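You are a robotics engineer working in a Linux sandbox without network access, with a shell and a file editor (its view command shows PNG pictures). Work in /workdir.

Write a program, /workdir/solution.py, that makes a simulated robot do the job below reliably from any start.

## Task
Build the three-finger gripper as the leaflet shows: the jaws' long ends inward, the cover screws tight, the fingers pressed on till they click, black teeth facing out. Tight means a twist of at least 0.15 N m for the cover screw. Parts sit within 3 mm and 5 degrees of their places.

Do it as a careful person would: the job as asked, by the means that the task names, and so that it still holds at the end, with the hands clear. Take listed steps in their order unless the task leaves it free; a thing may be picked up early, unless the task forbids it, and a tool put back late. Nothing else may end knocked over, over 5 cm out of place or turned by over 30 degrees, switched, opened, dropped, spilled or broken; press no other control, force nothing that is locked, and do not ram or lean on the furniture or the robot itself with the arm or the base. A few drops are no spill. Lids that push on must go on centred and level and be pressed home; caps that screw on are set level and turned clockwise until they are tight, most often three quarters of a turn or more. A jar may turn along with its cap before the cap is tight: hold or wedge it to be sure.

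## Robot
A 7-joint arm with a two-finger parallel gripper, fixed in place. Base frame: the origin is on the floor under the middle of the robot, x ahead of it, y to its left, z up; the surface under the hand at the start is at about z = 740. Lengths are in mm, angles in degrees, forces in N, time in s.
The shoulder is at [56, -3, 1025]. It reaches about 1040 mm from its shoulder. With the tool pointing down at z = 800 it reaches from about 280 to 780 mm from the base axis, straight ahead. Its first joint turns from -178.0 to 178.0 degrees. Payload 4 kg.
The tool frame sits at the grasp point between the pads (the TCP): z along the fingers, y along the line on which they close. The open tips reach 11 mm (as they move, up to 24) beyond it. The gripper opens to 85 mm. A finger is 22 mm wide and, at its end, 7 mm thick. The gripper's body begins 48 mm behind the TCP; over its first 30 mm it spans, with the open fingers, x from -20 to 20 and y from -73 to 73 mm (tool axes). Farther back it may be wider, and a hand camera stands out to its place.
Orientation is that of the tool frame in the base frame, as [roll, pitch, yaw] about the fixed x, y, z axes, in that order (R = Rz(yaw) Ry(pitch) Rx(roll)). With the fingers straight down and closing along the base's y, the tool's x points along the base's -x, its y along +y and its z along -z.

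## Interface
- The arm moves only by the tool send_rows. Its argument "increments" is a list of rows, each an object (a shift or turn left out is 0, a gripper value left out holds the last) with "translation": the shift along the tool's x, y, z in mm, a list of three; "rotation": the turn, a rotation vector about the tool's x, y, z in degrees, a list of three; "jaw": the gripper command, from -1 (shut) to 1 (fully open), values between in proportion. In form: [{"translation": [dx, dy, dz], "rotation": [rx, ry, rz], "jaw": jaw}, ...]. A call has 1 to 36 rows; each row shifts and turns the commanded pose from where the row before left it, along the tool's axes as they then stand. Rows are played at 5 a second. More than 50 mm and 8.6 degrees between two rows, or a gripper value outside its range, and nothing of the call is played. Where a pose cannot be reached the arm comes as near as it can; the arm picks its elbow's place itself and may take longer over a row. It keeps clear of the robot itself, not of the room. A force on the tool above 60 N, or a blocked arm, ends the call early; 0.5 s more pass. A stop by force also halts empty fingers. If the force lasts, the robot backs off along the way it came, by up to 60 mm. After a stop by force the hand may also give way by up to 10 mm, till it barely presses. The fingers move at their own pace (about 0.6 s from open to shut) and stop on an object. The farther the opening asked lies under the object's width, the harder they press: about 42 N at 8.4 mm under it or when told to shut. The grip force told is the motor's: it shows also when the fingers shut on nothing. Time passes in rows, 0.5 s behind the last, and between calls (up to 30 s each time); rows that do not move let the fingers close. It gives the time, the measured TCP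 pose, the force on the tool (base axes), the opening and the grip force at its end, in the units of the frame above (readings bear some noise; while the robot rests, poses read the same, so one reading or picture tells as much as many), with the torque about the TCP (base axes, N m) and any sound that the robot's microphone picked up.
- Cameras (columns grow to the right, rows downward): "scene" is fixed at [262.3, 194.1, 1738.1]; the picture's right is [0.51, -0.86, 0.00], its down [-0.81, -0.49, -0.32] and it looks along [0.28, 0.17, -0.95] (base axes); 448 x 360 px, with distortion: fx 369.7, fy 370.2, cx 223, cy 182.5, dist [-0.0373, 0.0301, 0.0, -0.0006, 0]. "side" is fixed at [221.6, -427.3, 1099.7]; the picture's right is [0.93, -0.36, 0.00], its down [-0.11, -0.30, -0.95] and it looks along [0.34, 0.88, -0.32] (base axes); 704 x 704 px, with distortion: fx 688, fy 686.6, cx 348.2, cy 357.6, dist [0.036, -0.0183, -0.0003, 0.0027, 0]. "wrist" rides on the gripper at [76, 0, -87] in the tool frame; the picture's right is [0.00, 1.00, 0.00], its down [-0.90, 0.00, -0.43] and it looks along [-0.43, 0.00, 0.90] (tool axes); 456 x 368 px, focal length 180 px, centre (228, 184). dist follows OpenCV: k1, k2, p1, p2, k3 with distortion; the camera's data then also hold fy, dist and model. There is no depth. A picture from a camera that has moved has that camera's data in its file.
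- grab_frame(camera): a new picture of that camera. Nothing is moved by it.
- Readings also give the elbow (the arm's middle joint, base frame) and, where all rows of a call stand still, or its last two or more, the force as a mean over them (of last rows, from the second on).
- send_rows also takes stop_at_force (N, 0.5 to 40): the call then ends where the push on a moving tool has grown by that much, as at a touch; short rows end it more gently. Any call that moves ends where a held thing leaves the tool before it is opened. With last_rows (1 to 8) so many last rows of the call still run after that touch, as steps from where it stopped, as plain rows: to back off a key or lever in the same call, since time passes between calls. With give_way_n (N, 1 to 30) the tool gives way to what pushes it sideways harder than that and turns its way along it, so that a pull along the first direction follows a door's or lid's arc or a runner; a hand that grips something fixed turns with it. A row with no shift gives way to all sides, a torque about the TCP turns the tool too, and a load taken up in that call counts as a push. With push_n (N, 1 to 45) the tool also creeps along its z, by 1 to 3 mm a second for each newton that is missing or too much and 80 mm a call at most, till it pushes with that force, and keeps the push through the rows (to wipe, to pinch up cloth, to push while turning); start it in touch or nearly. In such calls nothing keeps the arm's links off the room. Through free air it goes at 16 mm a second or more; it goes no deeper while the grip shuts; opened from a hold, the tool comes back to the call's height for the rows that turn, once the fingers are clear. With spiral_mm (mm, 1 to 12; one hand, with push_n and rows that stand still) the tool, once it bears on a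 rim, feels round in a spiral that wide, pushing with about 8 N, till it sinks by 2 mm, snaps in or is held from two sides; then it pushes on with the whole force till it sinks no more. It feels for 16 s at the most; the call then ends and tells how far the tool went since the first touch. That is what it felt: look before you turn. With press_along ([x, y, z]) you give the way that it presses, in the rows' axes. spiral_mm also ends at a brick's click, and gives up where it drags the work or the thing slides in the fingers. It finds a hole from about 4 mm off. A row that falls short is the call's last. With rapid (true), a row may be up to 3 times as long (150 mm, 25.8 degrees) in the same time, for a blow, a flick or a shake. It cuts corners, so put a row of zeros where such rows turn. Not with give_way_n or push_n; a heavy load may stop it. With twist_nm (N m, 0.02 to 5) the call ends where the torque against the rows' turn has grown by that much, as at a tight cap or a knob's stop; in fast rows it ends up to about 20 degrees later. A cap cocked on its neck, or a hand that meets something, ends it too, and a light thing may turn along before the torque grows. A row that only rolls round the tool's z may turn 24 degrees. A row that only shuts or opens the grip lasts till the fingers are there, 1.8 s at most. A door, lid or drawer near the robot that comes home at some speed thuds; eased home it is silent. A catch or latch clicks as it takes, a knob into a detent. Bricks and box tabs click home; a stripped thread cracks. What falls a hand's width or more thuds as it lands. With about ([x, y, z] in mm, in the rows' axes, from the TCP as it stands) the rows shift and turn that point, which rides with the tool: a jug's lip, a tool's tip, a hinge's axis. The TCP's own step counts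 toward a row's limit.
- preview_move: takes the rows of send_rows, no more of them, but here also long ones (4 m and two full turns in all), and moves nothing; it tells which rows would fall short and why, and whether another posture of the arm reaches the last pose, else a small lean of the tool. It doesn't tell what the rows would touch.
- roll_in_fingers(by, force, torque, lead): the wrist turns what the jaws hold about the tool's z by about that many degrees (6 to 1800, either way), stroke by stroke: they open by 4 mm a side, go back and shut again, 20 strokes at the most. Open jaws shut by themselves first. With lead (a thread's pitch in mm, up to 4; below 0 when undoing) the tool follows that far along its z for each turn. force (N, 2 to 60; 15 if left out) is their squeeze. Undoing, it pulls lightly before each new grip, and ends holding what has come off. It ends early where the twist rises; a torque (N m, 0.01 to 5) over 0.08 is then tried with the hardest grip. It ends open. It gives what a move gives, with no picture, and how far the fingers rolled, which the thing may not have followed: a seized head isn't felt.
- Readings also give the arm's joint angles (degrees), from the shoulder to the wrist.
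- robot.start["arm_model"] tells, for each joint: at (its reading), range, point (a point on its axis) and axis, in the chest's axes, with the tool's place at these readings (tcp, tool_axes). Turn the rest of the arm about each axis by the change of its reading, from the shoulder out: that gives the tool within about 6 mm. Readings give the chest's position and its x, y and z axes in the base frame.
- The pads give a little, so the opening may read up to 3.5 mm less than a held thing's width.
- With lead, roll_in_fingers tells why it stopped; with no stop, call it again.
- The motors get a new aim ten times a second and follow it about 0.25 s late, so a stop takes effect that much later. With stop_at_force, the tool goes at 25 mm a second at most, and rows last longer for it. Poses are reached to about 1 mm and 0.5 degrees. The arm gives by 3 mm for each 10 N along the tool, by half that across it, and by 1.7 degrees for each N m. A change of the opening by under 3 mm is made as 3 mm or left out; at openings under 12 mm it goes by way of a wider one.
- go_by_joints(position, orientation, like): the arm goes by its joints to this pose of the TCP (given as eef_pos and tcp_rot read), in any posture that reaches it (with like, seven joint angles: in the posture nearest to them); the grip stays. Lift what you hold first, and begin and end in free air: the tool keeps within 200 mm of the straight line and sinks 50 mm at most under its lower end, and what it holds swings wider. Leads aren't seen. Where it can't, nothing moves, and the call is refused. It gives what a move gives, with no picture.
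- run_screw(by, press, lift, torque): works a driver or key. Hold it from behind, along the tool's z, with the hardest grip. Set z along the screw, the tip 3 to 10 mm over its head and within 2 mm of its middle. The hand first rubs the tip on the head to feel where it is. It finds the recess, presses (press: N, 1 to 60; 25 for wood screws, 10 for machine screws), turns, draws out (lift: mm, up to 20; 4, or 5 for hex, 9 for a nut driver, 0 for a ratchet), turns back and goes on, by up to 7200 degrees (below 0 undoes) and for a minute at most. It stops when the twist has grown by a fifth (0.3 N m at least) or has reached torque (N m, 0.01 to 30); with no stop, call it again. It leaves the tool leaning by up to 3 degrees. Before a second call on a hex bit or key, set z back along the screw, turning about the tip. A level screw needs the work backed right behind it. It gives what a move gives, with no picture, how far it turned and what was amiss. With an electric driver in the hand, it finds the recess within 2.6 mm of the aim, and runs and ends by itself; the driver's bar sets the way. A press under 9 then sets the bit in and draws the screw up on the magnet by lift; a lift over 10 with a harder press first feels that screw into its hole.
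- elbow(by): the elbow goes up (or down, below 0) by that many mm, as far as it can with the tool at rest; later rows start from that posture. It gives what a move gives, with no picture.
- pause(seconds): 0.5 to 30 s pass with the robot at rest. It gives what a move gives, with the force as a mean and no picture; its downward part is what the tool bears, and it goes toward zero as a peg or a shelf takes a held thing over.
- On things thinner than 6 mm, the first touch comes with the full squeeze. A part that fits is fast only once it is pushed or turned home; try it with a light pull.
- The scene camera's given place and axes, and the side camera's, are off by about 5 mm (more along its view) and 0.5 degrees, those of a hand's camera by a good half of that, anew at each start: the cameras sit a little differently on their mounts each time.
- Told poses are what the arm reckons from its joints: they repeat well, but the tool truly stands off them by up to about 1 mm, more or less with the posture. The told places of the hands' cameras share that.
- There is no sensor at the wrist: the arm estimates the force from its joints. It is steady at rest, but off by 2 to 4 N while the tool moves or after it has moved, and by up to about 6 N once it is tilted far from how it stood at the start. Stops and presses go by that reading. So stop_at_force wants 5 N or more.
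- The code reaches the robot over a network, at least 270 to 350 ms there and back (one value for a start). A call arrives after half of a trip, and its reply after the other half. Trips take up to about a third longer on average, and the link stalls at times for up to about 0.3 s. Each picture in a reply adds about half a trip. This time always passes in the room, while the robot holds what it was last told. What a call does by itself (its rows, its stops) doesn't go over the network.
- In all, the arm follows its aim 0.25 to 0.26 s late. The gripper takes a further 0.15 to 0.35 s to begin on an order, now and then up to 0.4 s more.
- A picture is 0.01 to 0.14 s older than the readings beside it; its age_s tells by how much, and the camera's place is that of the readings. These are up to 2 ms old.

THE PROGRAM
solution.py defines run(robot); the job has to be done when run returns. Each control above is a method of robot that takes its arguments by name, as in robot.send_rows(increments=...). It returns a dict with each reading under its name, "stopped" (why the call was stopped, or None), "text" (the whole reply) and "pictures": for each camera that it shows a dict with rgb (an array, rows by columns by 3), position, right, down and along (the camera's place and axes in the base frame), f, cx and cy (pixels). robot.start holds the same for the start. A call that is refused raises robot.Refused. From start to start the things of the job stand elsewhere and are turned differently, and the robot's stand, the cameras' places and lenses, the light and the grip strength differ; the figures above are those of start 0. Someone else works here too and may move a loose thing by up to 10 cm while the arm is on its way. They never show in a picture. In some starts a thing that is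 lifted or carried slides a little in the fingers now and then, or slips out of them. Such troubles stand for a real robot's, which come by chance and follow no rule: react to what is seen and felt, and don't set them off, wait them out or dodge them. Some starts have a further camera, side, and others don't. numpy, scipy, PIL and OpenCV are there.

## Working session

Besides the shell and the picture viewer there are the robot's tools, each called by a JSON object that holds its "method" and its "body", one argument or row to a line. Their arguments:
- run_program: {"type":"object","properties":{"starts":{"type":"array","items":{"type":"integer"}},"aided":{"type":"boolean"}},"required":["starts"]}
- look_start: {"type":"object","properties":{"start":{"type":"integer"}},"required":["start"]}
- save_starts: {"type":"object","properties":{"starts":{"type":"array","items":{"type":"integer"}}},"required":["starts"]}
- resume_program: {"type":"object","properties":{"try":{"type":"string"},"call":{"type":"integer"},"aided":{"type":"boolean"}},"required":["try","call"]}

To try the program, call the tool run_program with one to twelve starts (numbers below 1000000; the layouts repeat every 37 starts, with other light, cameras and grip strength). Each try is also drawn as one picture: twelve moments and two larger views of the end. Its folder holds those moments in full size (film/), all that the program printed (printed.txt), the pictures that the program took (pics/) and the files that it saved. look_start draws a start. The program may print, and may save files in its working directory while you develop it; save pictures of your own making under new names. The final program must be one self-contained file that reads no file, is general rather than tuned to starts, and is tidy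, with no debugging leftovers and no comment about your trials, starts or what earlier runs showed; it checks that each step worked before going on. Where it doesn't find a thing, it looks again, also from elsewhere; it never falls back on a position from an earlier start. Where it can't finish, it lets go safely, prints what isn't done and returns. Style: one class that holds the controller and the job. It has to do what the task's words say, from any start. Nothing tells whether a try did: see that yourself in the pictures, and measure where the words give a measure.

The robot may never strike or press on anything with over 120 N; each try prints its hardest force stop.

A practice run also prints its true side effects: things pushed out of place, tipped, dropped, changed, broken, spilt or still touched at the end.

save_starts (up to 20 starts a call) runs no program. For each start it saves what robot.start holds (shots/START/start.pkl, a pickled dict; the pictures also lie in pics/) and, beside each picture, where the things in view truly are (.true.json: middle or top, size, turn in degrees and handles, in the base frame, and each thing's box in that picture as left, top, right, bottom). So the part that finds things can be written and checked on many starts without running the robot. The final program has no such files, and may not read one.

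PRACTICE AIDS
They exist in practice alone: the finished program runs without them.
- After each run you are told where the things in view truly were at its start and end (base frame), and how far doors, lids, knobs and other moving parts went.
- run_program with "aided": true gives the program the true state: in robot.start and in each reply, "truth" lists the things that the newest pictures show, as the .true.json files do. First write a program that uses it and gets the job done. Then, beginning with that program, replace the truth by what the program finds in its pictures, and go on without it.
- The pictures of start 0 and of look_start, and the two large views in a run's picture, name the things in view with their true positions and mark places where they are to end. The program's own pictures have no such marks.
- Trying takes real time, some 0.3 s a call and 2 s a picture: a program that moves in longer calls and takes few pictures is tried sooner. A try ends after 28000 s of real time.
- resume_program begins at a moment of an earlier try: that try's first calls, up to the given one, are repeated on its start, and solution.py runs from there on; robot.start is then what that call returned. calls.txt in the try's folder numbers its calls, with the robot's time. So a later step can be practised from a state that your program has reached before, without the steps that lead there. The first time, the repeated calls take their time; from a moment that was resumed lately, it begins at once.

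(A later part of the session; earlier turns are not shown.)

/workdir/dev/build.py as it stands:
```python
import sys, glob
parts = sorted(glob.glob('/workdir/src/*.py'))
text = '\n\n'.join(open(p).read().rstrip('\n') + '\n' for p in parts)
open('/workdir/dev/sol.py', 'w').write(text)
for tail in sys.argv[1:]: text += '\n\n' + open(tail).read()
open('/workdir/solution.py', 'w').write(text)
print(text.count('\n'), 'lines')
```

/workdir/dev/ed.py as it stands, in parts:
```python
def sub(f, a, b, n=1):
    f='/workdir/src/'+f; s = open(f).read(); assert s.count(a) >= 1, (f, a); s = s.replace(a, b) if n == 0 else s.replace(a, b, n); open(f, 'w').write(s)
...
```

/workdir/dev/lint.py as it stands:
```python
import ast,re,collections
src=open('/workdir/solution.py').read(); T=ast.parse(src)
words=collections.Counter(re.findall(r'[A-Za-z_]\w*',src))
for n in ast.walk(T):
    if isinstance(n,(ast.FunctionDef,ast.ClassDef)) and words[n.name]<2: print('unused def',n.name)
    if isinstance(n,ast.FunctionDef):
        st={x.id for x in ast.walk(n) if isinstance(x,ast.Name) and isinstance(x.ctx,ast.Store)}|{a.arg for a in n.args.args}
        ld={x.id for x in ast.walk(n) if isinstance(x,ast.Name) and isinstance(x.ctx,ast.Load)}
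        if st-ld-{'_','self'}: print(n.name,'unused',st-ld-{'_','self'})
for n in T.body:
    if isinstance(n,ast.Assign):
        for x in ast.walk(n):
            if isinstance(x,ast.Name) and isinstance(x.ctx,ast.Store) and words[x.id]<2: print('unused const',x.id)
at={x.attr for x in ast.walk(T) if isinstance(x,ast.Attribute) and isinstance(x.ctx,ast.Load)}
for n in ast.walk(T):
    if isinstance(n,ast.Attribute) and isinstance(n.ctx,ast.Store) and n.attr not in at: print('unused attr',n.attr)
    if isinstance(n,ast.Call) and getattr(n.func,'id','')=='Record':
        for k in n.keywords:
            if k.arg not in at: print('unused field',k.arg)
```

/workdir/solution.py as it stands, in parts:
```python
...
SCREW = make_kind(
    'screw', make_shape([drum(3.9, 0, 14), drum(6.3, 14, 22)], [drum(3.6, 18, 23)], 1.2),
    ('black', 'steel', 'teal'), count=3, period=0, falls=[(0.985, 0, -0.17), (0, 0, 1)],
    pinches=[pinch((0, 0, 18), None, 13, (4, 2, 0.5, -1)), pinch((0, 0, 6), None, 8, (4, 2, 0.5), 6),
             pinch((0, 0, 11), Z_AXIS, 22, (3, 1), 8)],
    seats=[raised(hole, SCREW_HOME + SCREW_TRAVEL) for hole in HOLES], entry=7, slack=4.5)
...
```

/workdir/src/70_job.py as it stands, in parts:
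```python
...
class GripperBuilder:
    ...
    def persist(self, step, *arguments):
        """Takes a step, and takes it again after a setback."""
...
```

```bash
cd /workdir; ls; wc -l src/*; cat src/70_job*
```

```text
dev
pics
runs
shots
solution.py
src
start0
view
   12 src/00_head.py
  184 src/10_geo.py
   99 src/20_arm.py
  104 src/30_parts.py
  135 src/40_vision.py
  194 src/50_finding.py
  124 src/55_strays.py
  230 src/60_planning.py
  615 src/70_job.py
 1697 total
# ---------------------------------------------------------------- the controller and the job

# Looks at a point: the camera's distance, the hand's twist and its lean.
WIDE_LOOKS = [(270, -135, 0), (270, -45, 0), (270, 45, 0), (270, 135, 0)]
CLOSE_LOOKS = [(200, 135, 0), (200, 45, 0), (190, 0, 25), (200, -45, 0), (200, -135, 0)]


class GripperBuilder:
    """Moves the arm, keeps track of the parts and builds the gripper. A step that goes wrong raises RuntimeError."""

    def __init__(self, robot):
        self.robot = robot
        self.setbacks = (RuntimeError, ValueError, cv2.error, robot.Refused)
        self.housing = self.rack = self.bench = None
        self.fixed = []         # the housing and the rack
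        self.loose = []         # parts that lie on the bench
        self.perched = []       # parts that rest on or against something else
        self.seated = []        # parts that are in their seats
        self.unsettled = []     # of these, those that are still to be pressed home
        self.tight = []         # and the screws that are tight
        self.held = None        # the part in the fingers
        self.lost = None        # the kind of a part that has to be looked for
        self.last_place = None  # where a part was last handled
        self.moves = 0          # how often parts were set down since one was last seated
        self.clicks = 0         # how many clicks have been heard
        self.squeeze = WIDEST   # the opening that was last asked for
        self.mount = np.eye(4)  # how the camera sits against its told place
        self.note(robot.start)
        self.camera = inverse(self.tool) @ self.view_of(robot.start).told

    # ------------------------------------------------------------ moving

    def note(self, reply):
        """Takes in the readings of a reply, and gives why the call was stopped, if it was."""
        self.reply, self.opening = reply, reply['grip_width']
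        self.tool = pose(reply['eef_pos'], Rotation.from_euler('xyz', reply['tcp_rot'], degrees=True).as_matrix())
        self.clicks += any(sound in str(reply.get('heard')) for sound in ('snap', 'click'))
        if self.held and self.opening < self.squeeze + 2:
            self.held, self.lost, self.last_place = None, self.held.kind, self.tool[:3, 3]
            raise RuntimeError('the part slipped out of the fingers')
        return reply.get('stopped')

    def send(self, rows, **options):
        for first in range(0, len(rows), 36):
            stopped = self.note(self.robot.send_rows(increments=rows[first:first + 36], **options))
            if stopped:
                return stopped
        return None

    def move(self, goal, stride, **options):
        return self.send(rows_through(self.tool, path(self.tool, goal, stride)) + [{}], **options)

    def set_opening(self, width):
        if abs(width - self.squeeze) > 0.5:
            self.squeeze = width
            self.send([{'jaw': float(np.clip(2 * width / WIDEST - 1, -1, 1))}, {}])

    def bodies(self):
        return [*self.fixed, *self.perched, *self.seated, *self.loose]

    def clear_heights(self, tools):
        hand = fingers_shape(round(self.opening), round(self.opening))
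        points = [hand.corners, hand.points[::8], WRIST.points[::4]]
        if self.held:
            points.append(apply(self.held.grip, np.vstack([self.held.shape.corners, self.held.shape.points[::8]])))
        return clear_heights(tools, np.vstack(points), self.bodies(), self.bench)

    def above(self, tool, least=45):
        return raised(tool, max(least, self.clear_heights([tool])[0] - tool[2, 3]))

    def swing_to(self, tool):
        """Goes by the joints, if the arm can, to a pose high over the bench with the elbow on top."""
        angles = Rotation.from_matrix(tool[:3, :3]).as_euler('xyz', degrees=True)
        try:
            self.note(self.robot.go_by_joints(position=tool[:3, 3].tolist(), orientation=angles.tolist(),
                                              like=joints_for(tool).tolist()))
        except self.robot.Refused:
            pass

    def unwind(self):
        """Brings an arm that has got into another posture back into the usual one."""
        azimuth, _, height, twist, _, _ = polar(self.tool)
        self.move(raised(self.tool, max(0, TABLE + 200 - height)), 20)
        self.move(from_polar(azimuth, *OVERVIEW[:2], twist), 25)
        if self.tool[2, 3] > TABLE + 190:
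            self.swing_to(from_polar(azimuth, *OVERVIEW))

    def travel(self, goal):
        """Goes over everything in the way to a pose in free air."""
        for attempt in range(3):
            if attempt == 2 or (self.reply['joint angles'][5] < 0 and not wrist_straight(self.tool)):
                self.unwind()
            poses = [self.tool, *route(self.tool, goal)]
            steps = np.arange(len(poses))
            heights = (self.clear_heights(poses) - 20 * np.maximum(np.abs(steps[:, None] - steps) - 1, 0)).max(1)
            poses = [raised(step, max(0, height - step[2, 3])) for step, height in zip(poses, heights)]
            poses = [*path(self.tool, poses[0], 15), *poses[1:]]
            poses += path(poses[-1], goal, 20)
            stopped = self.send(rows_through(self.tool, poses) + [{}])
            if stopped and 'force' in stopped:
                raise RuntimeError('the arm met something on its way')
            if abs(wrap(self.reply['joint angles'][2], 180)) > 25:
                self.note(self.robot.elbow(by=300))
            miss = inverse(self.tool) @ goal
            flipped = self.reply['joint angles'][5] < 0 and not wrist_straight(goal) and not attempt
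            if np.linalg.norm(miss[:3, 3]) < 6 and np.linalg.norm(turn_vector(miss)) < 3 and not flipped:
                return
        raise RuntimeError('the arm does not reach a pose')

    def lower(self, goal, force=8):
        """Goes straight down to a pose in ever shorter steps, each from the measured pose; false if it is stopped."""
        for height, stride in ((14, 8), (4, 4), (0, 1.5)):
            if self.tool[2, 3] > goal[2, 3] + height + 1 or not height:
                if self.move(raised(goal, height), stride, stop_at_force=force + stride):
                    return False
        return True

    def rise(self, least=25):
        self.move(self.above(self.tool, least), 15)

    def touch(self, tool, opening, force=6):
        """Lowers the finger tips onto something that they should meet at a pose; gives how much higher they meet it."""
        self.set_opening(opening)
        self.travel(self.above(tool, 20))
        self.lower(raised(tool, 3), 6)
        self.move(raised(tool, -3 - force / 3), 1, stop_at_force=force)
        return self.tool[2, 3] - tool[2, 3]

    def viewpoint(self, point, away, twist, lean=12):
        """A pose within reach from which the camera looks at a point from this far."""
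        options = []
        for share in (1, 0.6, 0.3, 0):
            for more in (0, 12, 24, -12):
                tool = tool_pose((0, 0, 0), heading(point) + share * twist, lean + more)
                tool = self.above(shifted(tool, point - apply(tool @ self.camera, (0, 0, away))), 0)
                options.append((strain(tool) + 2 * (1 - share) + abs(more) / 24, tool))
        return min(options, key=lambda option: option[0])[1]

    # ------------------------------------------------------------ seeing

    def view_of(self, reply):
        return make_view(reply['pictures']['wrist'], self.tool, self.opening, self.mount)

    def look(self):
        self.send([{}])
        return self.view_of(self.robot.grab_frame(camera='wrist'))

    def look_from(self, tool):
        self.travel(tool)
        return self.look()

    def wanting(self, kind):
        return kind.count - sum(thing.kind is kind for thing in self.seated)

    def at_hand(self, kind):
        return [thing for thing in [*self.loose, *self.perched] if thing.kind is kind]

    def observe(self, view, reach=340):
        """Brings the loose parts within some reach of the camera up to date, and gives those that it shows."""
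        def wanted(point, kind):
            notch = kind.shape.radius * (kind is COVER)
            return (np.linalg.norm(point - view.frame[:3, 3]) < reach
                    and on_map(self.bench, self.bench.border, point) > -notch)

        def match(thing):
            return match_silhouette(view, thing.shape, thing.frame, evidence(thing.kind, view, known), 2)[:2]

        def beats(thing, other):
            better = thing.score - other.score + 0.1 > (thing.away - other.away) / 1500
            return (better and (thing.kind is other.kind or thing.score > SURE)) or match(other)[0] < thing.match - 0.2

        def set_down_as(thing, other):
            unseen = other.kind is thing.kind and np.isinf(other.away)
            return unseen and gap_between(other, thing) < thing.shape.radius + 15

        known = [*self.fixed, *self.seated, *self.perched]
        kinds = [kind for kind in ORDER if self.wanting(kind) > sum(thing.kind is kind for thing in self.perched)]
        for thing in self.loose:
            alike, in_view = match(thing)
            if thing.kind not in kinds or (wanted(middle_of(thing), thing.kind) and in_view > 0.7 and alike < 0.25):
                self.loose = without(self.loose, thing)
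        shown = []
        for thing in find(kinds, view, known, wanted):
            rivals = [other for other in self.loose if overlap(other, thing) or set_down_as(thing, other)]
            if all(beats(thing, other) for other in rivals):
                self.loose = without(self.loose, *rivals) + [thing]
                shown += [thing] * bool(thing.score > SURE and self.stands_free(thing))
        add_to_map(self.bench, shown)
        for thing in self.perched:
            if np.linalg.norm(middle_of(thing) - view.frame[:3, 3]) < 260:
                fit = self.refit(thing, view, (1.5, 1.5, 0.1, 0.1))
                if fit.support > 0.4 and fit.length > 30:
                    thing.frame, thing.away = fit.frame, 0
                    shown.append(thing)
        return shown

    def stands_free(self, thing):
        return all(clearance(thing.shape, thing.frame, body) > 0.5 for body in without(self.bodies(), thing))

    def forget(self, *things):
        self.loose, self.perched = without(self.loose, *things), without(self.perched, *things)

    def free_seats(self, kind):
        taken = [thing.frame for thing in self.seated if thing.kind is kind]
        return [seat for seat in (self.housing.frame @ seat for seat in kind.seats)
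                if all(np.linalg.norm((frame - seat)[:2, 3]) > 15 for frame in taken)]

    def refit(self, thing, view, spread):
        """Fits a thing's shift and its turn about the upright to a picture, with all the others in the way."""
        def place(values, _):
            return moved(thing.frame, np.array([*values[:3], 0, 0, values[3]]))

        blockers = without(self.bodies(), thing)
        if self.held:
            blockers.append(Record(shape=self.held.shape, frame=self.tool @ self.held.grip))
        fit = fit_edges(thing.shape, [view], place, spread, (3.5, 2.5, 1.5, 1.5), blockers)
        fit.frame = place(fit.values, 0)
        return fit

    def find_housing(self):
        scene = self.robot.start['pictures']['scene']
        eye, along = np.array(scene['position']), np.array(scene['along'])
        ahead = heading(eye + along * (TABLE - eye[2]) / along[2])
        self.swing_to(from_polar(ahead, *OVERVIEW))
        for offset in (0, 20, -20, -45, 45, 70, -70):
            view = self.look_from(from_polar(ahead + offset, *OVERVIEW))
            found = find([HOUSING], view, [], lambda point, _: np.hypot(*point[:2]) < 900)
            if found and found[0].score > 0.58:
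                return found[0]
        raise RuntimeError('the housing is not to be seen')

    def survey(self):
        """Finds the housing, learns on it how the camera sits, and finds the rack, the parts and the bare bench."""
        housing = self.find_housing()
        self.fixed = [housing]
        top = apply(housing.frame, (0, 0, 60))
        views = [self.look_from(self.viewpoint(top, *way))
                 for way in ((190, -100, 0), (230, -35, 25), (185, 35, -10), (195, 100, 15))]
        self.mount, housing.frame, support = max((calibrate(HOUSING.shape, housing.frame @ spin(angle), views)
                                                  for angle in range(0, 360, 90)), key=lambda result: result[2])
        if support < 0.45:
            raise RuntimeError('the housing does not look as it should')
        for view in views:
            view.frame = view.told @ self.mount
        views += [self.look_from(from_polar(heading(top) + offset, *OVERVIEW)) for offset in (-50, -25, 0, 25, 50)]
        self.housing, self.rack = housing, self.find_rack(views, housing)
        self.fixed = [housing, make_thing(FITTINGS, housing.frame), self.rack]
        self.perched = [make_thing(SCREW, self.rack.frame @ slot) for slot in RACK_SLOTS]
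        self.bench = map_bench(views, self.fixed, housing)
        for view in views:
            self.observe(view, 650)

    @staticmethod
    def find_rack(views, housing):
        def near_housing(point, _):
            return np.linalg.norm(point - housing.frame[:3, 3]) < 450

        fits = []
        for view in views[4:]:
            for rack in find([RACK], view, [housing], near_housing):
                def place(values, _):
                    return moved(rack.frame, np.array([*values[:2], 0, 0, 0, values[2]]))

                fit = fit_edges(RACK.shape, views, place, (3, 3, 2), blockers=[housing])
                fits.append((fit.support, make_thing(RACK, place(fit.values, 0))))
        if not fits:
            raise RuntimeError('the rack with the screws is not to be seen')
        return max(fits, key=lambda fit: fit[0])[1]

    def examine(self, kind, point, known):
        """The likeliest pose of a part near a point, however it lies, from looks from all round."""
        self.set_opening(WIDEST)
        views = [self.look_from(self.viewpoint(point, *way)) for way in CLOSE_LOOKS]
        clues = gather(kind, views, known, self.bench, point, 45 + kind.shape.radius)
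        jams = [self.housing.frame @ jam for jam in kind.jams]
        fits = [fit_stray(clues, near) for near in traces(clues)[:2]]
        fits += [fit_leaning(clues, jam) for jam in jams if np.linalg.norm(jam[:3, 3] - point) < 70]
        return max([make_thing(kind, pose(point), 0), *fits], key=lambda thing: thing.score)

    def accept(self, thing):
        """Keeps track of a part that was examined; it may have fallen into a seat."""
        kind = thing.kind
< truncated lines 303-342 >
...               views.append(self.look_from(self.viewpoint(near, *way)))
                if shows_it(views[-1]):
                    return True
            return any(map(finds_it, traces(gather(kind, views, known(), self.bench, near, 150))[:3]))

        self.set_opening(WIDEST)
        self.lost, before, examined = None, self.at_hand(kind), []
        housing, rack = (apply(body.frame, (0, 0, 30)) for body in (self.housing, self.rack))
        last = housing if self.last_place is None else np.array([*self.last_place[:2], housing[2]])
        last = housing if np.linalg.norm(last - housing) < 120 else last
        sweep = (from_polar(heading(housing) + offset, *OVERVIEW) for offset in range(-60, 61, 20))
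        found = (look_round(last) or any(shows_it(self.look_from(tool)) for tool in sweep)
                 or any(look_round(place) for place in (housing, rack) if place is not last)
                 or finds_it(housing + 50 * Z_AXIS))
        best = max(examined, key=lambda thing: thing.score, default=None)
        if best and best.score > (PLAIN if found else DIM):
            self.accept(best)
        elif not found:
            raise RuntimeError(f'a {kind.name} is nowhere to be seen')

    # ------------------------------------------------------------ taking and putting down

    def plan_for(self, thing):
        """Straight to a seat if that can be done; else upright onto a bare spot; else there as it lies."""
        kind, bodies = thing.kind, without(self.bodies(), thing)
        seats = [(0, raised(frame, kind.drop)) for seat in self.free_seats(kind) for frame in look_alikes(kind, seat)]
        spot = free_spot(middle_of(thing), bodies, self.bench)
        ready = thing.level and kind is next(filter(self.wanting, ORDER))
        stages = [('seated', seats * ready, 8.5, 0), ('standing', standing_goals(thing, spot), 32, 5 + self.moves),
                  ('lying', lying_goals(thing, spot), 32, 16 + 8 * self.moves)]
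        plans = []
        for end, goals, easy_lean, detour in stages:
            if goals and all(plan.price > detour + 1 for plan in plans):
                plan = plan_move(thing, goals, easy_lean, bodies, self.bench, self.tool)
                if plan:
                    plan.end, plan.price = end, plan.price + detour
                    plans.append(plan)
        return min(plans, key=lambda plan: plan.price, default=None)

    def approach(self, kind):
        """Hovers over the part that is best to take and checks it from there; gives the plan if all is well."""
        shown = []
        for tries in range(5):
            things = [thing for thing in self.at_hand(kind) if not thing.level] or self.at_hand(kind)
            if not things:
                return None
            plans = list(filter(None, map(self.plan_for, things)))
            if not plans and not things[0].level:
                neighbours = [other for other in self.loose if gap_between(other, things[0]) < other.shape.radius + 35]
                plans = list(filter(None, map(self.plan_for, neighbours)))
            if not plans:
                return self.free_up(things[0])
            plan = min(plans, key=lambda plan: plan.price + 40 * max(0, 0.7 - plan.thing.score))
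            self.last_place, hover = middle_of(plan.thing), self.above(plan.pick)
            miss = inverse(self.tool) @ hover
            there = np.linalg.norm(miss[:3, 3]) < 25 and np.linalg.norm(turn_vector(miss)) < 25
            seen = any(plan.thing is thing for thing in shown) or not plan.thing.level
            if seen and (tries > 1 or (there and plan.thing.away < 280)):
                self.travel(hover)
                return plan
            if tries == 4:
                return self.recheck(plan.thing)
            self.travel(self.viewpoint(self.last_place, 220, (70, -70, 0)[tries % 3]) if there and tries else hover)
            self.set_opening(plan.opening)
            count = len(self.at_hand(plan.thing.kind))
            shown = self.observe(self.look())
            plan.thing.score -= 0.04
            if len(self.at_hand(plan.thing.kind)) < min(count, self.wanting(plan.thing.kind)):
                return self.recheck(plan.thing)

    def free_up(self, thing):
        """Where no grip has room: a closer look at the part, and after that a light drag away from what hems it in."""
        if not thing.level:
            self.forget(thing)
            tool, way = plan_drag(thing, self.bodies(), self.bench)
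            self.perched.append(thing)
            self.touch(tool, 0, 5)
            self.move(raised(self.tool, -1.2), 2)
            self.move(shifted(self.tool, way - 1.2 * Z_AXIS), 3, stop_at_force=14)
            self.rise()
        self.recheck(thing)

    def pick(self, plan):
        """Closes the fingers on a part; false, after a new look at it, if it is not as it was thought to be."""
        thing, width = plan.thing, plan.hold.width
        self.set_opening(plan.opening)
        self.lower(plan.pick)
        miss = (inverse(self.tool) @ plan.pick)[:3, 3]
        if self.tool[2, 3] < plan.pick[2, 3] + 2:
            self.set_opening(max(width - 10, 0))
        if self.squeeze > width or not -4.5 < self.opening - width < 2:
            self.set_opening(plan.opening)
            self.rise()
            self.recheck(thing)
            return False
        self.forget(thing)
        grip = shifted(plan.grip, miss * (1, 0, 1))
        self.held = Record(kind=thing.kind, shape=thing.shape, grip=grip, hold=plan.hold, width=self.opening)
        fit = self.fit_grip(self.look(), np.eye(3), (1, 1, 0.02, 0.02, 0.02, 3 if plan.hold.axis is None else 0.3))
        self.held.grip = fit.grip if fit.support > 0.3 else grip
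        return True

    def fit_grip(self, view, axes, spread, slide=0):
        """Fits the held part's shift and turn, along some axes, after it has slid down by some length."""
        frame = raised(self.tool @ self.held.grip, -slide)
        pivot = pose(apply(frame, self.held.hold.point), axes)

        def place(values, _):
            return pivot @ pose(values[:3], values[3:]) @ inverse(pivot) @ frame

        fit = fit_edges(self.held.shape, [view], place, spread, (3.5, 2.5, 1.5, 1.5))
        fit.grip = inverse(self.tool) @ place(fit.values, 0)
        return fit

    def check_grip(self):
        """Looks whether the held part has slid in the fingers, and gives the view."""
        view, axes = self.look(), self.tool[:3, :3]
        kept = self.fit_grip(view, axes, (0.2, 0.2, 0.02, 0.02, 0.02, 0.2))
        slid = max((self.fit_grip(view, axes, (0.6, 0.3, 1, 0.1, 2, 0.3), slide) for slide in (0, 3, 6, 9, 12)),
                   key=lambda fit: fit.support)
        fit = slid if slid.support > kept.support + 0.08 else kept
        if fit.support < 0.2 or abs(self.opening - self.held.width) > 2.5:
            raise RuntimeError(f'the {self.held.kind.name} has shifted in the fingers')
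        self.held.grip = fit.grip
        return view

    def let_go(self, opening):
        """Eases the push off, opens the fingers and rises; gives the part as it was left."""
        thing = make_thing(self.held.kind, self.tool @ self.held.grip)
        self.held, self.last_place = None, middle_of(thing)
        if self.reply['ft_force'][2] > 8:
            self.move(raised(self.tool, 0.3 * (self.reply['ft_force'][2] - 5)), 3)
        self.set_opening(opening)
        self.move(raised(self.tool, 25), 6)
        return thing

    def set_down(self, plan):
        self.travel(self.above(plan.goal @ inverse(self.held.grip)))
        self.check_grip()
        self.lower(raised(plan.goal, -1.5) @ inverse(self.held.grip), 5)
        thing = self.let_go(plan.release)
        thing.frame = stood_up(thing.kind, plan.goal) if plan.end == 'standing' else plan.goal
        self.loose.append(thing)
        self.moves += 1
        self.rise()

    # ------------------------------------------------------------ building

    def sink(self, target, entry, slack):
        """Lets the held part down into its place, feeling for the way where it catches; true once it is there."""
        self.lower(raised(target, entry + 2))
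        if not self.move(raised(target, max(entry - 7, 0)), 1.5, stop_at_force=7):
            self.move(raised(target, -2 * (not self.held.kind.drop)), 2.5, stop_at_force=7)
        if self.tool[2, 3] > target[2, 3] + slack:
            self.move(raised(target, -2), 1.5, stop_at_force=9)
        if self.tool[2, 3] > target[2, 3] + slack:
            self.send([{}] * 8, push_n=10, spiral_mm=4, press_along=(self.tool[:3, :3].T @ UPRIGHT).tolist())
        return self.tool[2, 3] < target[2, 3] + slack + 0.5

    def press_to_click(self, clicks):
        """Pushes down ever harder until more than so many clicks have been heard."""
        for force in (16, 24, 34):
            if self.clicks == clicks:
                self.move(raised(self.tool, -4 - force / 2.5), 1.2, stop_at_force=force)
        return self.clicks > clicks

    def insert(self, plan):
        kind = self.held.kind
        local = inverse(self.housing.frame) @ plan.goal
        self.travel(self.above(plan.goal @ inverse(self.held.grip), kind.entry - kind.drop + 12))
        view = self.check_grip()
        goal = self.refit(self.housing, view, (0.7, 0.7, 0.1, 0.2)).frame @ local
        clicks = self.clicks
        if not self.sink(goal @ inverse(self.held.grip), kind.entry - kind.drop, kind.slack):
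            raise RuntimeError(f'the {kind.name} does not go home')
        loose = kind is FINGER and not self.press_to_click(clicks)
        self.seated.append(make_thing(kind, raised(self.housing.frame @ local, -kind.drop)))
        self.unsettled += self.seated[-1:] * bool(loose or kind.drop)
        self.moves = 0
        self.let_go(plan.release)
        self.rise()

    def press_home(self, thing):
        """Presses on a part that was let go short of its seat, and feels that it is down."""
        opening, spot = (0, (-10, 0)) if thing.kind is FINGER else (21, (0, 0))
        tool, clicks = upright_over(thing, opening, 0, spot), self.clicks
        for force in (6, 14):
            height = self.touch(tool, opening, force)
            clicked = thing.kind is FINGER and self.press_to_click(clicks)
            self.rise()
            if clicked or abs(height) < (1 if thing.kind is FINGER else 2):
                return
        raise RuntimeError(f'the {thing.kind.name} does not sink home')

    def advance(self, kind):
        """Takes the next step with the parts of a kind: a search, a move to a better place, or the move to a seat."""
        if self.lost or not self.at_hand(kind):
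            return self.search(self.lost or kind)
        plan = self.approach(kind)
        if plan and self.pick(plan):
            (self.insert if plan.end == 'seated' else self.set_down)(plan)

    def install(self, kind):
        for _ in range(10 + 8 * kind.count):
            self.persist(self.advance, kind)
            while self.unsettled:
                self.persist(self.press_home, self.unsettled.pop())
            if not self.wanting(kind):
                return
        raise RuntimeError(f'a {kind.name} does not get to its place')

    def stroke(self):
        """Turns a screw clockwise in the hardest grip; true if it stood fast, so that it prised the pads apart."""
        self.set_opening(0)
        widths, stopped = [self.opening], None
        while len(widths) < 6 and not stopped:
            stopped = self.send([{'rotation': [0, 0, 24]}] * 2)
            widths.append(self.opening)
        self.set_opening(21)
        if stopped or min(widths) < 9 or self.send([{'rotation': [0, 0, -24]}] * 10):
            raise RuntimeError('the fingers lost the head of a screw')
        return (widths - np.minimum.accumulate(widths)).max() > 0.6

    def tighten(self, screw):
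        """Turns a screw in until the hardest grip has twice slipped round its head, and feels that it is down."""
        home = make_thing(SCREW, shifted(screw.frame, (0, 0, TABLE + SCREW_HOME - screw.frame[2, 3])))
        tool = upright_over(home, 13, 6.2, twists=(120,))
        self.set_opening(21)
        self.travel(self.above(tool, 32))
        tool = shifted(tool, self.refit(screw, self.look(), (1, 1, 3, 0.1)).values[:3] * (1, 1, 0))
        if not self.lower(tool) and self.tool[2, 3] > tool[2, 3] + 1.5:
            raise RuntimeError('the fingers met something beside a screw')
        slips = 0
        for _ in range(14):
            slips += slips < 2 and self.stroke()
        self.rise()
        height = self.touch(upright_over(home, 0, 0), 0)
        self.rise()
        screw.frame = raised(home.frame, np.clip(height, 0, SCREW_TRAVEL))
        if slips < 2 or height > 1.5:
            raise RuntimeError('a screw does not come down tight')
        self.tight.append(screw)

    def recover(self):
        """Puts a held part down on a bare spot, and lifts the open hand clear."""
        if self.held:
            self.rise(60)
            thing = make_thing(self.held.kind, self.tool @ self.held.grip)
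            spot = free_spot(middle_of(thing), self.bodies(), self.bench)
            turned = spin(heading(spot) - heading(middle_of(thing))) @ thing.frame
            lowest = apply(turned, thing.shape.corners)[:, 2].min()
            goal = shifted(turned, spot - (*apply(turned, thing.shape.centre)[:2], lowest))
            self.travel(self.above(goal @ inverse(self.held.grip), 100))
            self.lower(raised(goal, -2) @ inverse(self.held.grip), 5)
            self.loose.append(self.let_go(min(self.opening + 14, WIDEST)))
        self.rise()

    def persist(self, step, *arguments):
        """Takes a step, and takes it again after a setback."""
        for attempt in range(8):
            try:
                if attempt:
                    self.recover()
                return step(*arguments)
            except self.setbacks as setback:
                reason = setback
                print(f'Setback: {reason}.')
        raise RuntimeError(reason)

    def build(self):
        self.persist(self.survey)
        for kind in ORDER:
            self.install(kind)
            if kind is SCREW:
                for screw in [thing for thing in self.seated if thing.kind is SCREW]:
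                    self.persist(self.tighten, screw)

    def withdraw(self):
        self.recover()
        self.rise(80)

    def run(self):
        for step in (self.build, lambda: self.persist(self.withdraw)):
            try:
                step()
            except RuntimeError as reason:
                print(f'Gave up: {reason}.')
        missing = [f'{self.wanting(kind)} {kind.name} not fitted' for kind in ORDER if self.wanting(kind)]
        missing += [f'{SCREW.count - len(self.tight)} screw not tight'] * (len(self.tight) < SCREW.count)
        print('Not done: ' + ', '.join(missing) + '.' if missing else 'The gripper is built.')


def run(robot):
    GripperBuilder(robot).run()
```

```bash
cd /workdir; sed -n 296,346p src/70_job.py; cat dev/ed.py
```

```text
                    *(other for other in self.loose if overlap(other, thing)))
        self.lost, self.last_place = thing.kind, middle_of(thing)
        thing = self.examine(thing.kind, self.last_place, self.bodies())
        if thing.score > DIM:
            self.lost = None
            self.accept(thing)

    def search(self, kind):
        """Looks for one more part round its last place, all over the bench, and on the housing and the rack."""
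        def is_new(thing):
            return thing.kind is kind and all(gap_between(thing, other) > 15 for other in before)

        def known():
            return without(self.bodies(), *filter(is_new, self.loose))

        def shows_it(view):
            shown = self.observe(view, 650)
            return any(map(is_new, shown)) or sum(thing.kind is kind for thing in shown) >= self.wanting(kind)

        def finds_it(point):
            examined.append(self.examine(kind, point, known()))
            return examined[-1].score > PLAIN

        def look_round(near):
            views = []
            for way in WIDE_LOOKS:
                views.append(self.look_from(self.viewpoint(near, *way)))
                if shows_it(views[-1]):
                    return True
            return any(map(finds_it, traces(gather(kind, views, known(), self.bench, near, 150))[:3]))

        self.set_opening(WIDEST)
        self.lost, before, examined = None, self.at_hand(kind), []
        housing, rack = (apply(body.frame, (0, 0, 30)) for body in (self.housing, self.rack))
        last = housing if self.last_place is None else np.array([*self.last_place[:2], housing[2]])
        last = housing if np.linalg.norm(last - housing) < 120 else last
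        sweep = (from_polar(heading(housing) + offset, *OVERVIEW) for offset in range(-60, 61, 20))
        found = (look_round(last) or any(shows_it(self.look_from(tool)) for tool in sweep)
                 or any(look_round(place) for place in (housing, rack) if place is not last)
                 or finds_it(housing + 50 * Z_AXIS))
        best = max(examined, key=lambda thing: thing.score, default=None)
        if best and best.score > (PLAIN if found else DIM):
            self.accept(best)
        elif not found:
            raise RuntimeError(f'a {kind.name} is nowhere to be seen')

    # ------------------------------------------------------------ taking and putting down

    def plan_for(self, thing):
        """Straight to a seat if that can be done; else upright onto a bare spot; else there as it lies."""
        kind, bodies = thing.kind, without(self.bodies(), thing)
def sub(f, a, b, n=1):
    f='/workdir/src/'+f; s = open(f).read(); assert s.count(a) >= 1, (f, a); s = s.replace(a, b) if n == 0 else s.replace(a, b, n); open(f, 'w').write(s)
def between(f, a, b, new):
    f='/workdir/src/'+f; s = open(f).read(); i = s.index(a); j = s.index(b, i) if b else len(s); open(f, 'w').write(s[:i] + new + s[j:])
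```

```bash
cd /workdir/dev; python3 - <<'E'
from ed import *
sub('70_job.py', """                self.persist(self.press_home, self.unsettled.pop())
""", """                self.persist(self.press_home, self.unsettled[-1])
                self.unsettled.pop()
""")
sub('70_job.py', """        missing += [f'{SCREW.count - len(self.tight)} screw not tight']""", """        missing += [f'a {thing.kind.name} not pressed home' for thing in self.unsettled]
        missing += [f'{SCREW.count - len(self.tight)} screw not tight']""")
E
python3 build.py; python3 lint.py; cd ..; wc -l solution.py; sed -n 1,330p solution.py
```

```text
1715 lines
unused def __init__
1715 solution.py
"""Builds the three-finger gripper from the parts on the bench.

The parts are found by fitting their shapes to the pictures of the hand's camera, and are put on in the leaflet's
order. Lengths are in mm and angles in degrees; a pose is a 4 x 4 matrix in the base frame.
"""
from functools import lru_cache
from types import SimpleNamespace as Record

import cv2
import numpy as np
from scipy import ndimage
from scipy.spatial.transform import Rotation


# ---------------------------------------------------------------- poses

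def turn(vector):
    """Rotation matrix of a rotation vector in degrees."""
    return cv2.Rodrigues(np.radians(np.asarray(vector, float)))[0]


def turn_vector(matrix):
    return Rotation.from_matrix(matrix[:3, :3]).as_rotvec(degrees=True)


def pose(position=(0, 0, 0), rotation=(0, 0, 0)):
    """4 x 4 pose from a position and a rotation vector or matrix."""
    result = np.eye(4)
    result[:3, :3] = turn(rotation) if np.ndim(rotation) == 1 else rotation
    result[:3, 3] = position
    return result


def spin(degrees):
    return pose(rotation=(0, 0, degrees))


def inverse(frame):
    return pose(-frame[:3, :3].T @ frame[:3, 3], frame[:3, :3].T)


def apply(frame, points):
    return np.asarray(points, float) @ frame[:3, :3].T + frame[:3, 3]


def shifted(frame, shift):
    return pose(frame[:3, 3] + shift, frame[:3, :3])


def raised(frame, height):
    return shifted(frame, (0, 0, height))


def unit(vectors):
    vectors = np.asarray(vectors, float)
    return vectors / np.maximum(np.linalg.norm(vectors, axis=-1, keepdims=True), 1e-9)


def heading(vector):
    return float(np.degrees(np.arctan2(vector[1], vector[0])))


def wrap(degrees, period=360.0):
    return (degrees + period / 2) % period - period / 2


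# ---------------------------------------------------------------- solids

def drum(radius, bottom, top, top_radius=None, at=np.eye(4)):
    """A cylinder or a cone's frustum round the z axis of a frame."""
    top_radius = radius if top_radius is None else top_radius
    angle = np.radians(np.arange(0, 360, 15))
    corners = [(size * np.cos(a), size * np.sin(a), z)
               for size, z in ((radius, bottom), (top_radius, top)) for a in angle]
    return Record(round=True, frame=at, back=inverse(at), radii=(radius, top_radius), ends=(bottom, top),
                  corners=apply(at, corners))


def prism(outline, bottom, top, at=np.eye(4)):
    """The convex hull of an outline in x and y, drawn out along z."""
    outline = cv2.convexHull(np.asarray(outline, np.float32))[:, 0].astype(float)
    normals = unit(np.roll(outline, -1, 0) - outline)[:, ::-1] * (1, -1)
    return Record(round=False, frame=at, back=inverse(at), outline=outline, normals=normals,
                  offsets=(normals * outline).sum(1), ends=(bottom, top),
                  corners=apply(at, [(x, y, z) for x, y in outline for z in (bottom, top)]))


def block(x, y, z, at=np.eye(4)):
    return prism([(x[0], y[0]), (x[1], y[0]), (x[1], y[1]), (x[0], y[1])], *z, at=at)


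def piece_distance(piece, points):
    local = apply(piece.back, points)
    bottom, top = piece.ends
    height = local[..., 2]
    if piece.round:
        slope = (piece.radii[1] - piece.radii[0]) / (top - bottom)
        radius = piece.radii[0] + slope * (np.clip(height, bottom, top) - bottom)
        side = (np.hypot(local[..., 0], local[..., 1]) - radius) / np.hypot(1, slope)
    else:
        side = (local[..., :2] @ piece.normals.T - piece.offsets).max(-1)
    return np.maximum(side, np.maximum(bottom - height, height - top))


def distance(shape, points):
    """Signed distance (a lower bound outside) from a shape, in its own frame."""
    result = np.min([piece_distance(piece, points) for piece in shape.solids], 0)
    for piece in shape.cuts:
        result = np.maximum(result, -piece_distance(piece, points))
    return result


def line_points(start, end, spacing):
    start, end = np.asarray(start, float), np.asarray(end, float)
    count = max(1, round(np.linalg.norm(end - start) / spacing))
    share = (np.arange(count)[:, None] + 0.5) / count
    return start + share * (end - start), np.tile(unit(end - start), (count, 1))


def piece_edges(piece, spacing, inset=0):
    """Points on the edges of a piece whose ends are drawn in by an inset, and the edges' directions there."""
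    runs, ends = [], (piece.ends[0] + inset, piece.ends[1] - inset)
    if piece.round:
        for radius, height in zip(piece.radii, ends):
            count = max(12, round(2 * np.pi * radius / spacing))
            angle = 2 * np.pi * (np.arange(count) + 0.5) / count
            cos, sin, zero = np.cos(angle), np.sin(angle), np.zeros(count)
            runs.append((np.c_[radius * cos, radius * sin, zero + height], np.c_[-sin, cos, zero]))
    else:
        for corner, following in zip(piece.outline, np.roll(piece.outline, -1, 0)):
            runs += [line_points([*corner, height], [*following, height], spacing) for height in ends]
            runs += [line_points([*corner, ends[0]], [*corner, ends[1]], spacing)] * (not inset)
    points, directions = (np.vstack(column) for column in zip(*runs))
    return apply(piece.frame, points), directions @ piece.frame[:3, :3].T


def filled_share(shape, points, directions):
    """How much of a small circle round each edge point lies in the material."""
    first = unit(np.cross(directions, (0.31, 0.53, 0.79)))
    second = np.cross(directions, first)
    angle = np.linspace(0, 2 * np.pi, 36, endpoint=False)[:, None, None]
    return (distance(shape, points + 0.2 * (np.cos(angle) * first + np.sin(angle) * second)) < 0).mean(0)


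def make_shape(solids, cuts=(), spacing=2.0):
    """Solids less cuts, with points along the creases that are left. A cut's open end stands out by 1 mm."""
    shape = Record(solids=list(solids), cuts=list(cuts), spacing=spacing)
    runs = [piece_edges(piece, spacing) for piece in [*solids, *cuts]] + [piece_edges(cut, spacing, 1) for cut in cuts]
    points, directions = (np.vstack(column) for column in zip(*runs))
    share = filled_share(shape, points, directions)
    crease = (share > 0.05) & (share < 0.95) & (np.abs(share - 0.5) > 0.07)
    shape.points, shape.directions = points[crease], directions[crease]
    shape.corners = np.vstack([piece.corners for piece in solids])
    shape.low, shape.high = shape.corners.min(0), shape.corners.max(0)
    shape.centre = (shape.low + shape.high) / 2
    shape.radius = np.linalg.norm(shape.corners - shape.centre, axis=1).max()
    filling = np.random.default_rng(0).uniform(shape.low, shape.high, (8000, 3))
    filling = filling[distance(shape, filling) < 0]
    shape.filling, shape.mass = filling[:80], filling.mean(0)
    return shape


def contour(shape, eye):
    """The shape's creases and its round sides' outlines as seen from an eye in its frame."""
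    runs = []
    for piece in (piece for piece in shape.solids if piece.round):
        x, y, z = apply(piece.back, eye)
        (low, high), (bottom, top) = piece.radii, piece.ends
        level = (low + (high - low) * (z - bottom) / (top - bottom)) / max(np.hypot(x, y), 1e-6)
        if abs(level) < 0.95:
            for angle in np.arctan2(y, x) + np.arccos(level) * np.array([1, -1]):
                way = np.array([np.cos(angle), np.sin(angle)])
                runs.append(line_points(apply(piece.frame, [*(low * way), bottom]),
                                        apply(piece.frame, [*(high * way), top]), shape.spacing))
    if not runs:
        return shape.points, shape.directions
    points, directions = (np.vstack(column) for column in zip(*runs))
    outside = np.abs(distance(shape, points)) < 0.1
    return np.vstack([shape.points, points[outside]]), np.vstack([shape.directions, directions[outside]])


def first_hit(starts, ends, shape, frame, margin):
    """How far along each straight way a shape, grown by a margin, is met; infinite where it is not."""
    starts, ends = np.broadcast_arrays(apply(inverse(frame), starts), apply(inverse(frame), ends))
    rays = unit(ends - starts)
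    along = ((shape.centre - starts) * rays).sum(1)
    miss = np.linalg.norm(starts + along[:, None] * rays - shape.centre, axis=1)
    reach = shape.radius + max(margin, 0) + 1
    run = np.maximum(along - reach, 0.8)
    limit = np.minimum(along + reach, np.linalg.norm(ends - starts, axis=1))
    result = np.full(len(starts), np.inf)
    live = np.flatnonzero((miss < reach) & (run < limit))
    while len(live):
        gap = distance(shape, starts[live] + run[live, None] * rays[live]) - margin
        result[live[gap < 0]] = run[live[gap < 0]]
        run[live] += np.maximum(gap, 1.2)
        live = live[(gap >= 0) & (run[live] < limit[live])]
    return result


# ---------------------------------------------------------------- the arm

SHOULDER = np.array([60.0, 0.0, 1024.7])
UPPER_ARM, FOREARM, HAND = 420.8, 314.3, 309.6
JOINT_LOW = np.array([-165, -115, -165, 16, -165, -108, -160])
JOINT_HIGH = np.array([165, 115, 165, 138, 165, 108, 160])
TOOL_DOWN = np.diag([1.0, -1.0, -1.0])
WIDEST = 85.0
OVERVIEW = (530, 1050, 0, 18)


def tool_pose(position, side, lean=0.0, roll=0.0):
    """The tool pointing down, its camera toward the heading side; a lean swings the camera up."""
    return pose(position, turn((0, 0, side)) @ turn((0, -lean, 0)) @ turn((roll, 0, 0)) @ TOOL_DOWN)


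def polar(tool):
    """A tool pose as azimuth, radius, height, twist against the azimuth, lean and roll."""
    side, pitch, roll = Rotation.from_matrix(tool[:3, :3] @ TOOL_DOWN).as_euler('ZYX', degrees=True)
    azimuth = heading(tool[:3, 3])
    return np.array([azimuth, np.hypot(*tool[:2, 3]), tool[2, 3], wrap(side - azimuth), -pitch, roll])


def from_polar(azimuth, radius, height, twist, lean=0.0, roll=0.0):
    return tool_pose(apply(spin(azimuth), (radius, 0, height)), azimuth + twist, lean, roll)


def path(start, end, stride, swing=8.0):
    """Poses from start to end that go round the base and never wind the last joint past its stop."""
    first, last = polar(start), polar(end)
    change = last - first
    length = np.linalg.norm([np.radians(change[0]) * max(first[1], last[1]), change[1], change[2]])
    angle = abs(change[0] + change[3]) + abs(change[4]) + abs(change[5])
    count = int(max(1, np.ceil(length / stride - 1e-6), np.ceil(angle / swing)))
    return [from_polar(*(first + change * step / count)) for step in range(1, count + 1)]


def rows_through(start, poses):
    steps = [inverse(before) @ after for before, after in zip([start, *poses], poses)]
    return [{'translation': step[:3, 3].tolist(), 'rotation': turn_vector(step).tolist()} for step in steps]


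def joints_for(tool):
    """Joint angles with the elbow on top, or None beyond reach."""
    reach = tool[:3, 3] - HAND * tool[:3, 2] - SHOULDER
    span = np.linalg.norm(reach)
    if not UPPER_ARM - FOREARM < span < UPPER_ARM + FOREARM:
        return None
    elbow = np.degrees(np.arccos((span ** 2 - UPPER_ARM ** 2 - FOREARM ** 2) / (2 * UPPER_ARM * FOREARM)))
    shoulder = np.degrees(np.arccos(reach[2] / span)
                          - np.arccos((span ** 2 + UPPER_ARM ** 2 - FOREARM ** 2) / (2 * span * UPPER_ARM)))
    wrist = (turn((0, 0, heading(reach))) @ turn((0, shoulder + elbow, 0))).T @ tool[:3, :3] * (-1, -1, 1)
    first = wrap(heading(wrist[:, 2]), 180)
    wrist = turn((0, 0, -first)) @ wrist
    bend = np.degrees(np.arctan2(wrist[0, 2], wrist[2, 2]))
    return np.array([heading(reach), shoulder, 0, elbow, -first, bend, -heading(wrist[1, 1::-1])])


def strain(tool):
    """How awkward a pose is for the arm; infinite where it is beyond the joints."""
    joints = joints_for(tool)
    if joints is None or (joints < JOINT_LOW).any() or (joints > JOINT_HIGH).any() or abs(polar(tool)[3]) > 160:
        return np.inf
    return (max(0, 45 - joints[3]) / 15) ** 2 + (max(0, 25 - joints[5]) / 20) ** 2 + (joints[6] / 110) ** 4


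def wrist_straight(tool):
    """Whether the wrist is so straight in a pose that it may flip over."""
    joints = joints_for(tool)
    return joints is None or joints[5] < 18


def tip_length(opening):
    """How far the finger tips stand out beyond the tool's origin."""
    return np.sqrt(57.15 ** 2 - (opening / 2 - 6.5) ** 2) - 33.3


ACROSS_X = pose(rotation=(0, 90, 0)) @ spin(90)
ACROSS_Y = pose(rotation=(90, 0, 0))


@lru_cache(maxsize=None)
def fingers_shape(narrow, wide):
    """The room that the fingers and the palm take up between two openings, in the tool's frame."""
    inner, outer, short, long = narrow / 2, wide / 2, tip_length(wide), tip_length(narrow)
    pad = [(inner, long), (outer + 7, long), (outer + 7, short - 38), (inner, short - 38)]
    back = [(inner, long - 6), (outer + 11, long - 6), (outer + 14, long - 12), (outer + 14, short - 42),
            (inner, short - 42)]
    links = [(inner, long - 38), (outer + 14, long - 38), (outer + 32, long - 46), (outer + 32, short - 56),
             (68, -58 - 0.28 * narrow), (68, -92), (8, -92), (8, -77)]
    solids = [block((-20, 20), (-42, 42), (-92, -48))]
    for hand in (1, -1):
        solids += [prism(np.multiply(outline, (hand, 1)), -half, half, ACROSS_X)
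                   for outline, half in ((pad, 11), (back, 8), (links, 15))]
    return make_shape(solids, spacing=4)


WRIST = make_shape([drum(40, -150, -70), drum(49, -330, -150), block((-57, 0), (-19, 19), (-120, -73)),
                    block((0, 97), (-27, 27), (-118, -73)), block((0, 90), (-50, 50), (-175, -125))], spacing=9)


# ---------------------------------------------------------------- the parts

TABLE = 740.0
HOUSING_TOP = 72.0
SCREW_HOME, SCREW_TRAVEL = 64.0, 7.0
UPRIGHT = (0, 0, -1)
X_AXIS, Y_AXIS, Z_AXIS = np.eye(3)
THIRDS = [spin(angle) for angle in (0, 120, 240)]
HOLES = [third @ spin(60) @ pose((44, 0, 0)) for third in THIRDS]
POSTS = [third @ pose((42, 0, 0)) for third in THIRDS]


def rest_pose(shape, down):
    """How a shape lies on a level top at height zero with one of its own directions pointing down."""
    axis = np.cross(unit(down), UPRIGHT)
    angle = np.degrees(np.arccos(np.dot(unit(down), UPRIGHT)))
    frame = pose(rotation=(unit(axis) if axis.any() else X_AXIS) * angle)
    return shifted(frame, -np.array([*apply(frame, shape.centre)[:2], apply(frame, shape.corners)[:, 2].min()]))


def pinch(point, axis, width, depths, cost=0.0):
    """A way to hold a part: the pads close on a point along an axis, their tips a depth beyond that point."""
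    return Record(point=np.array(point, float), axis=axis, width=width, depths=depths, cost=cost)


def make_kind(name, shape, colours, count=1, period=360, falls=(), pinches=(), seats=(), jams=(),
              entry=0.0, drop=0.0, slack=1.5):
    """A kind of part.
```

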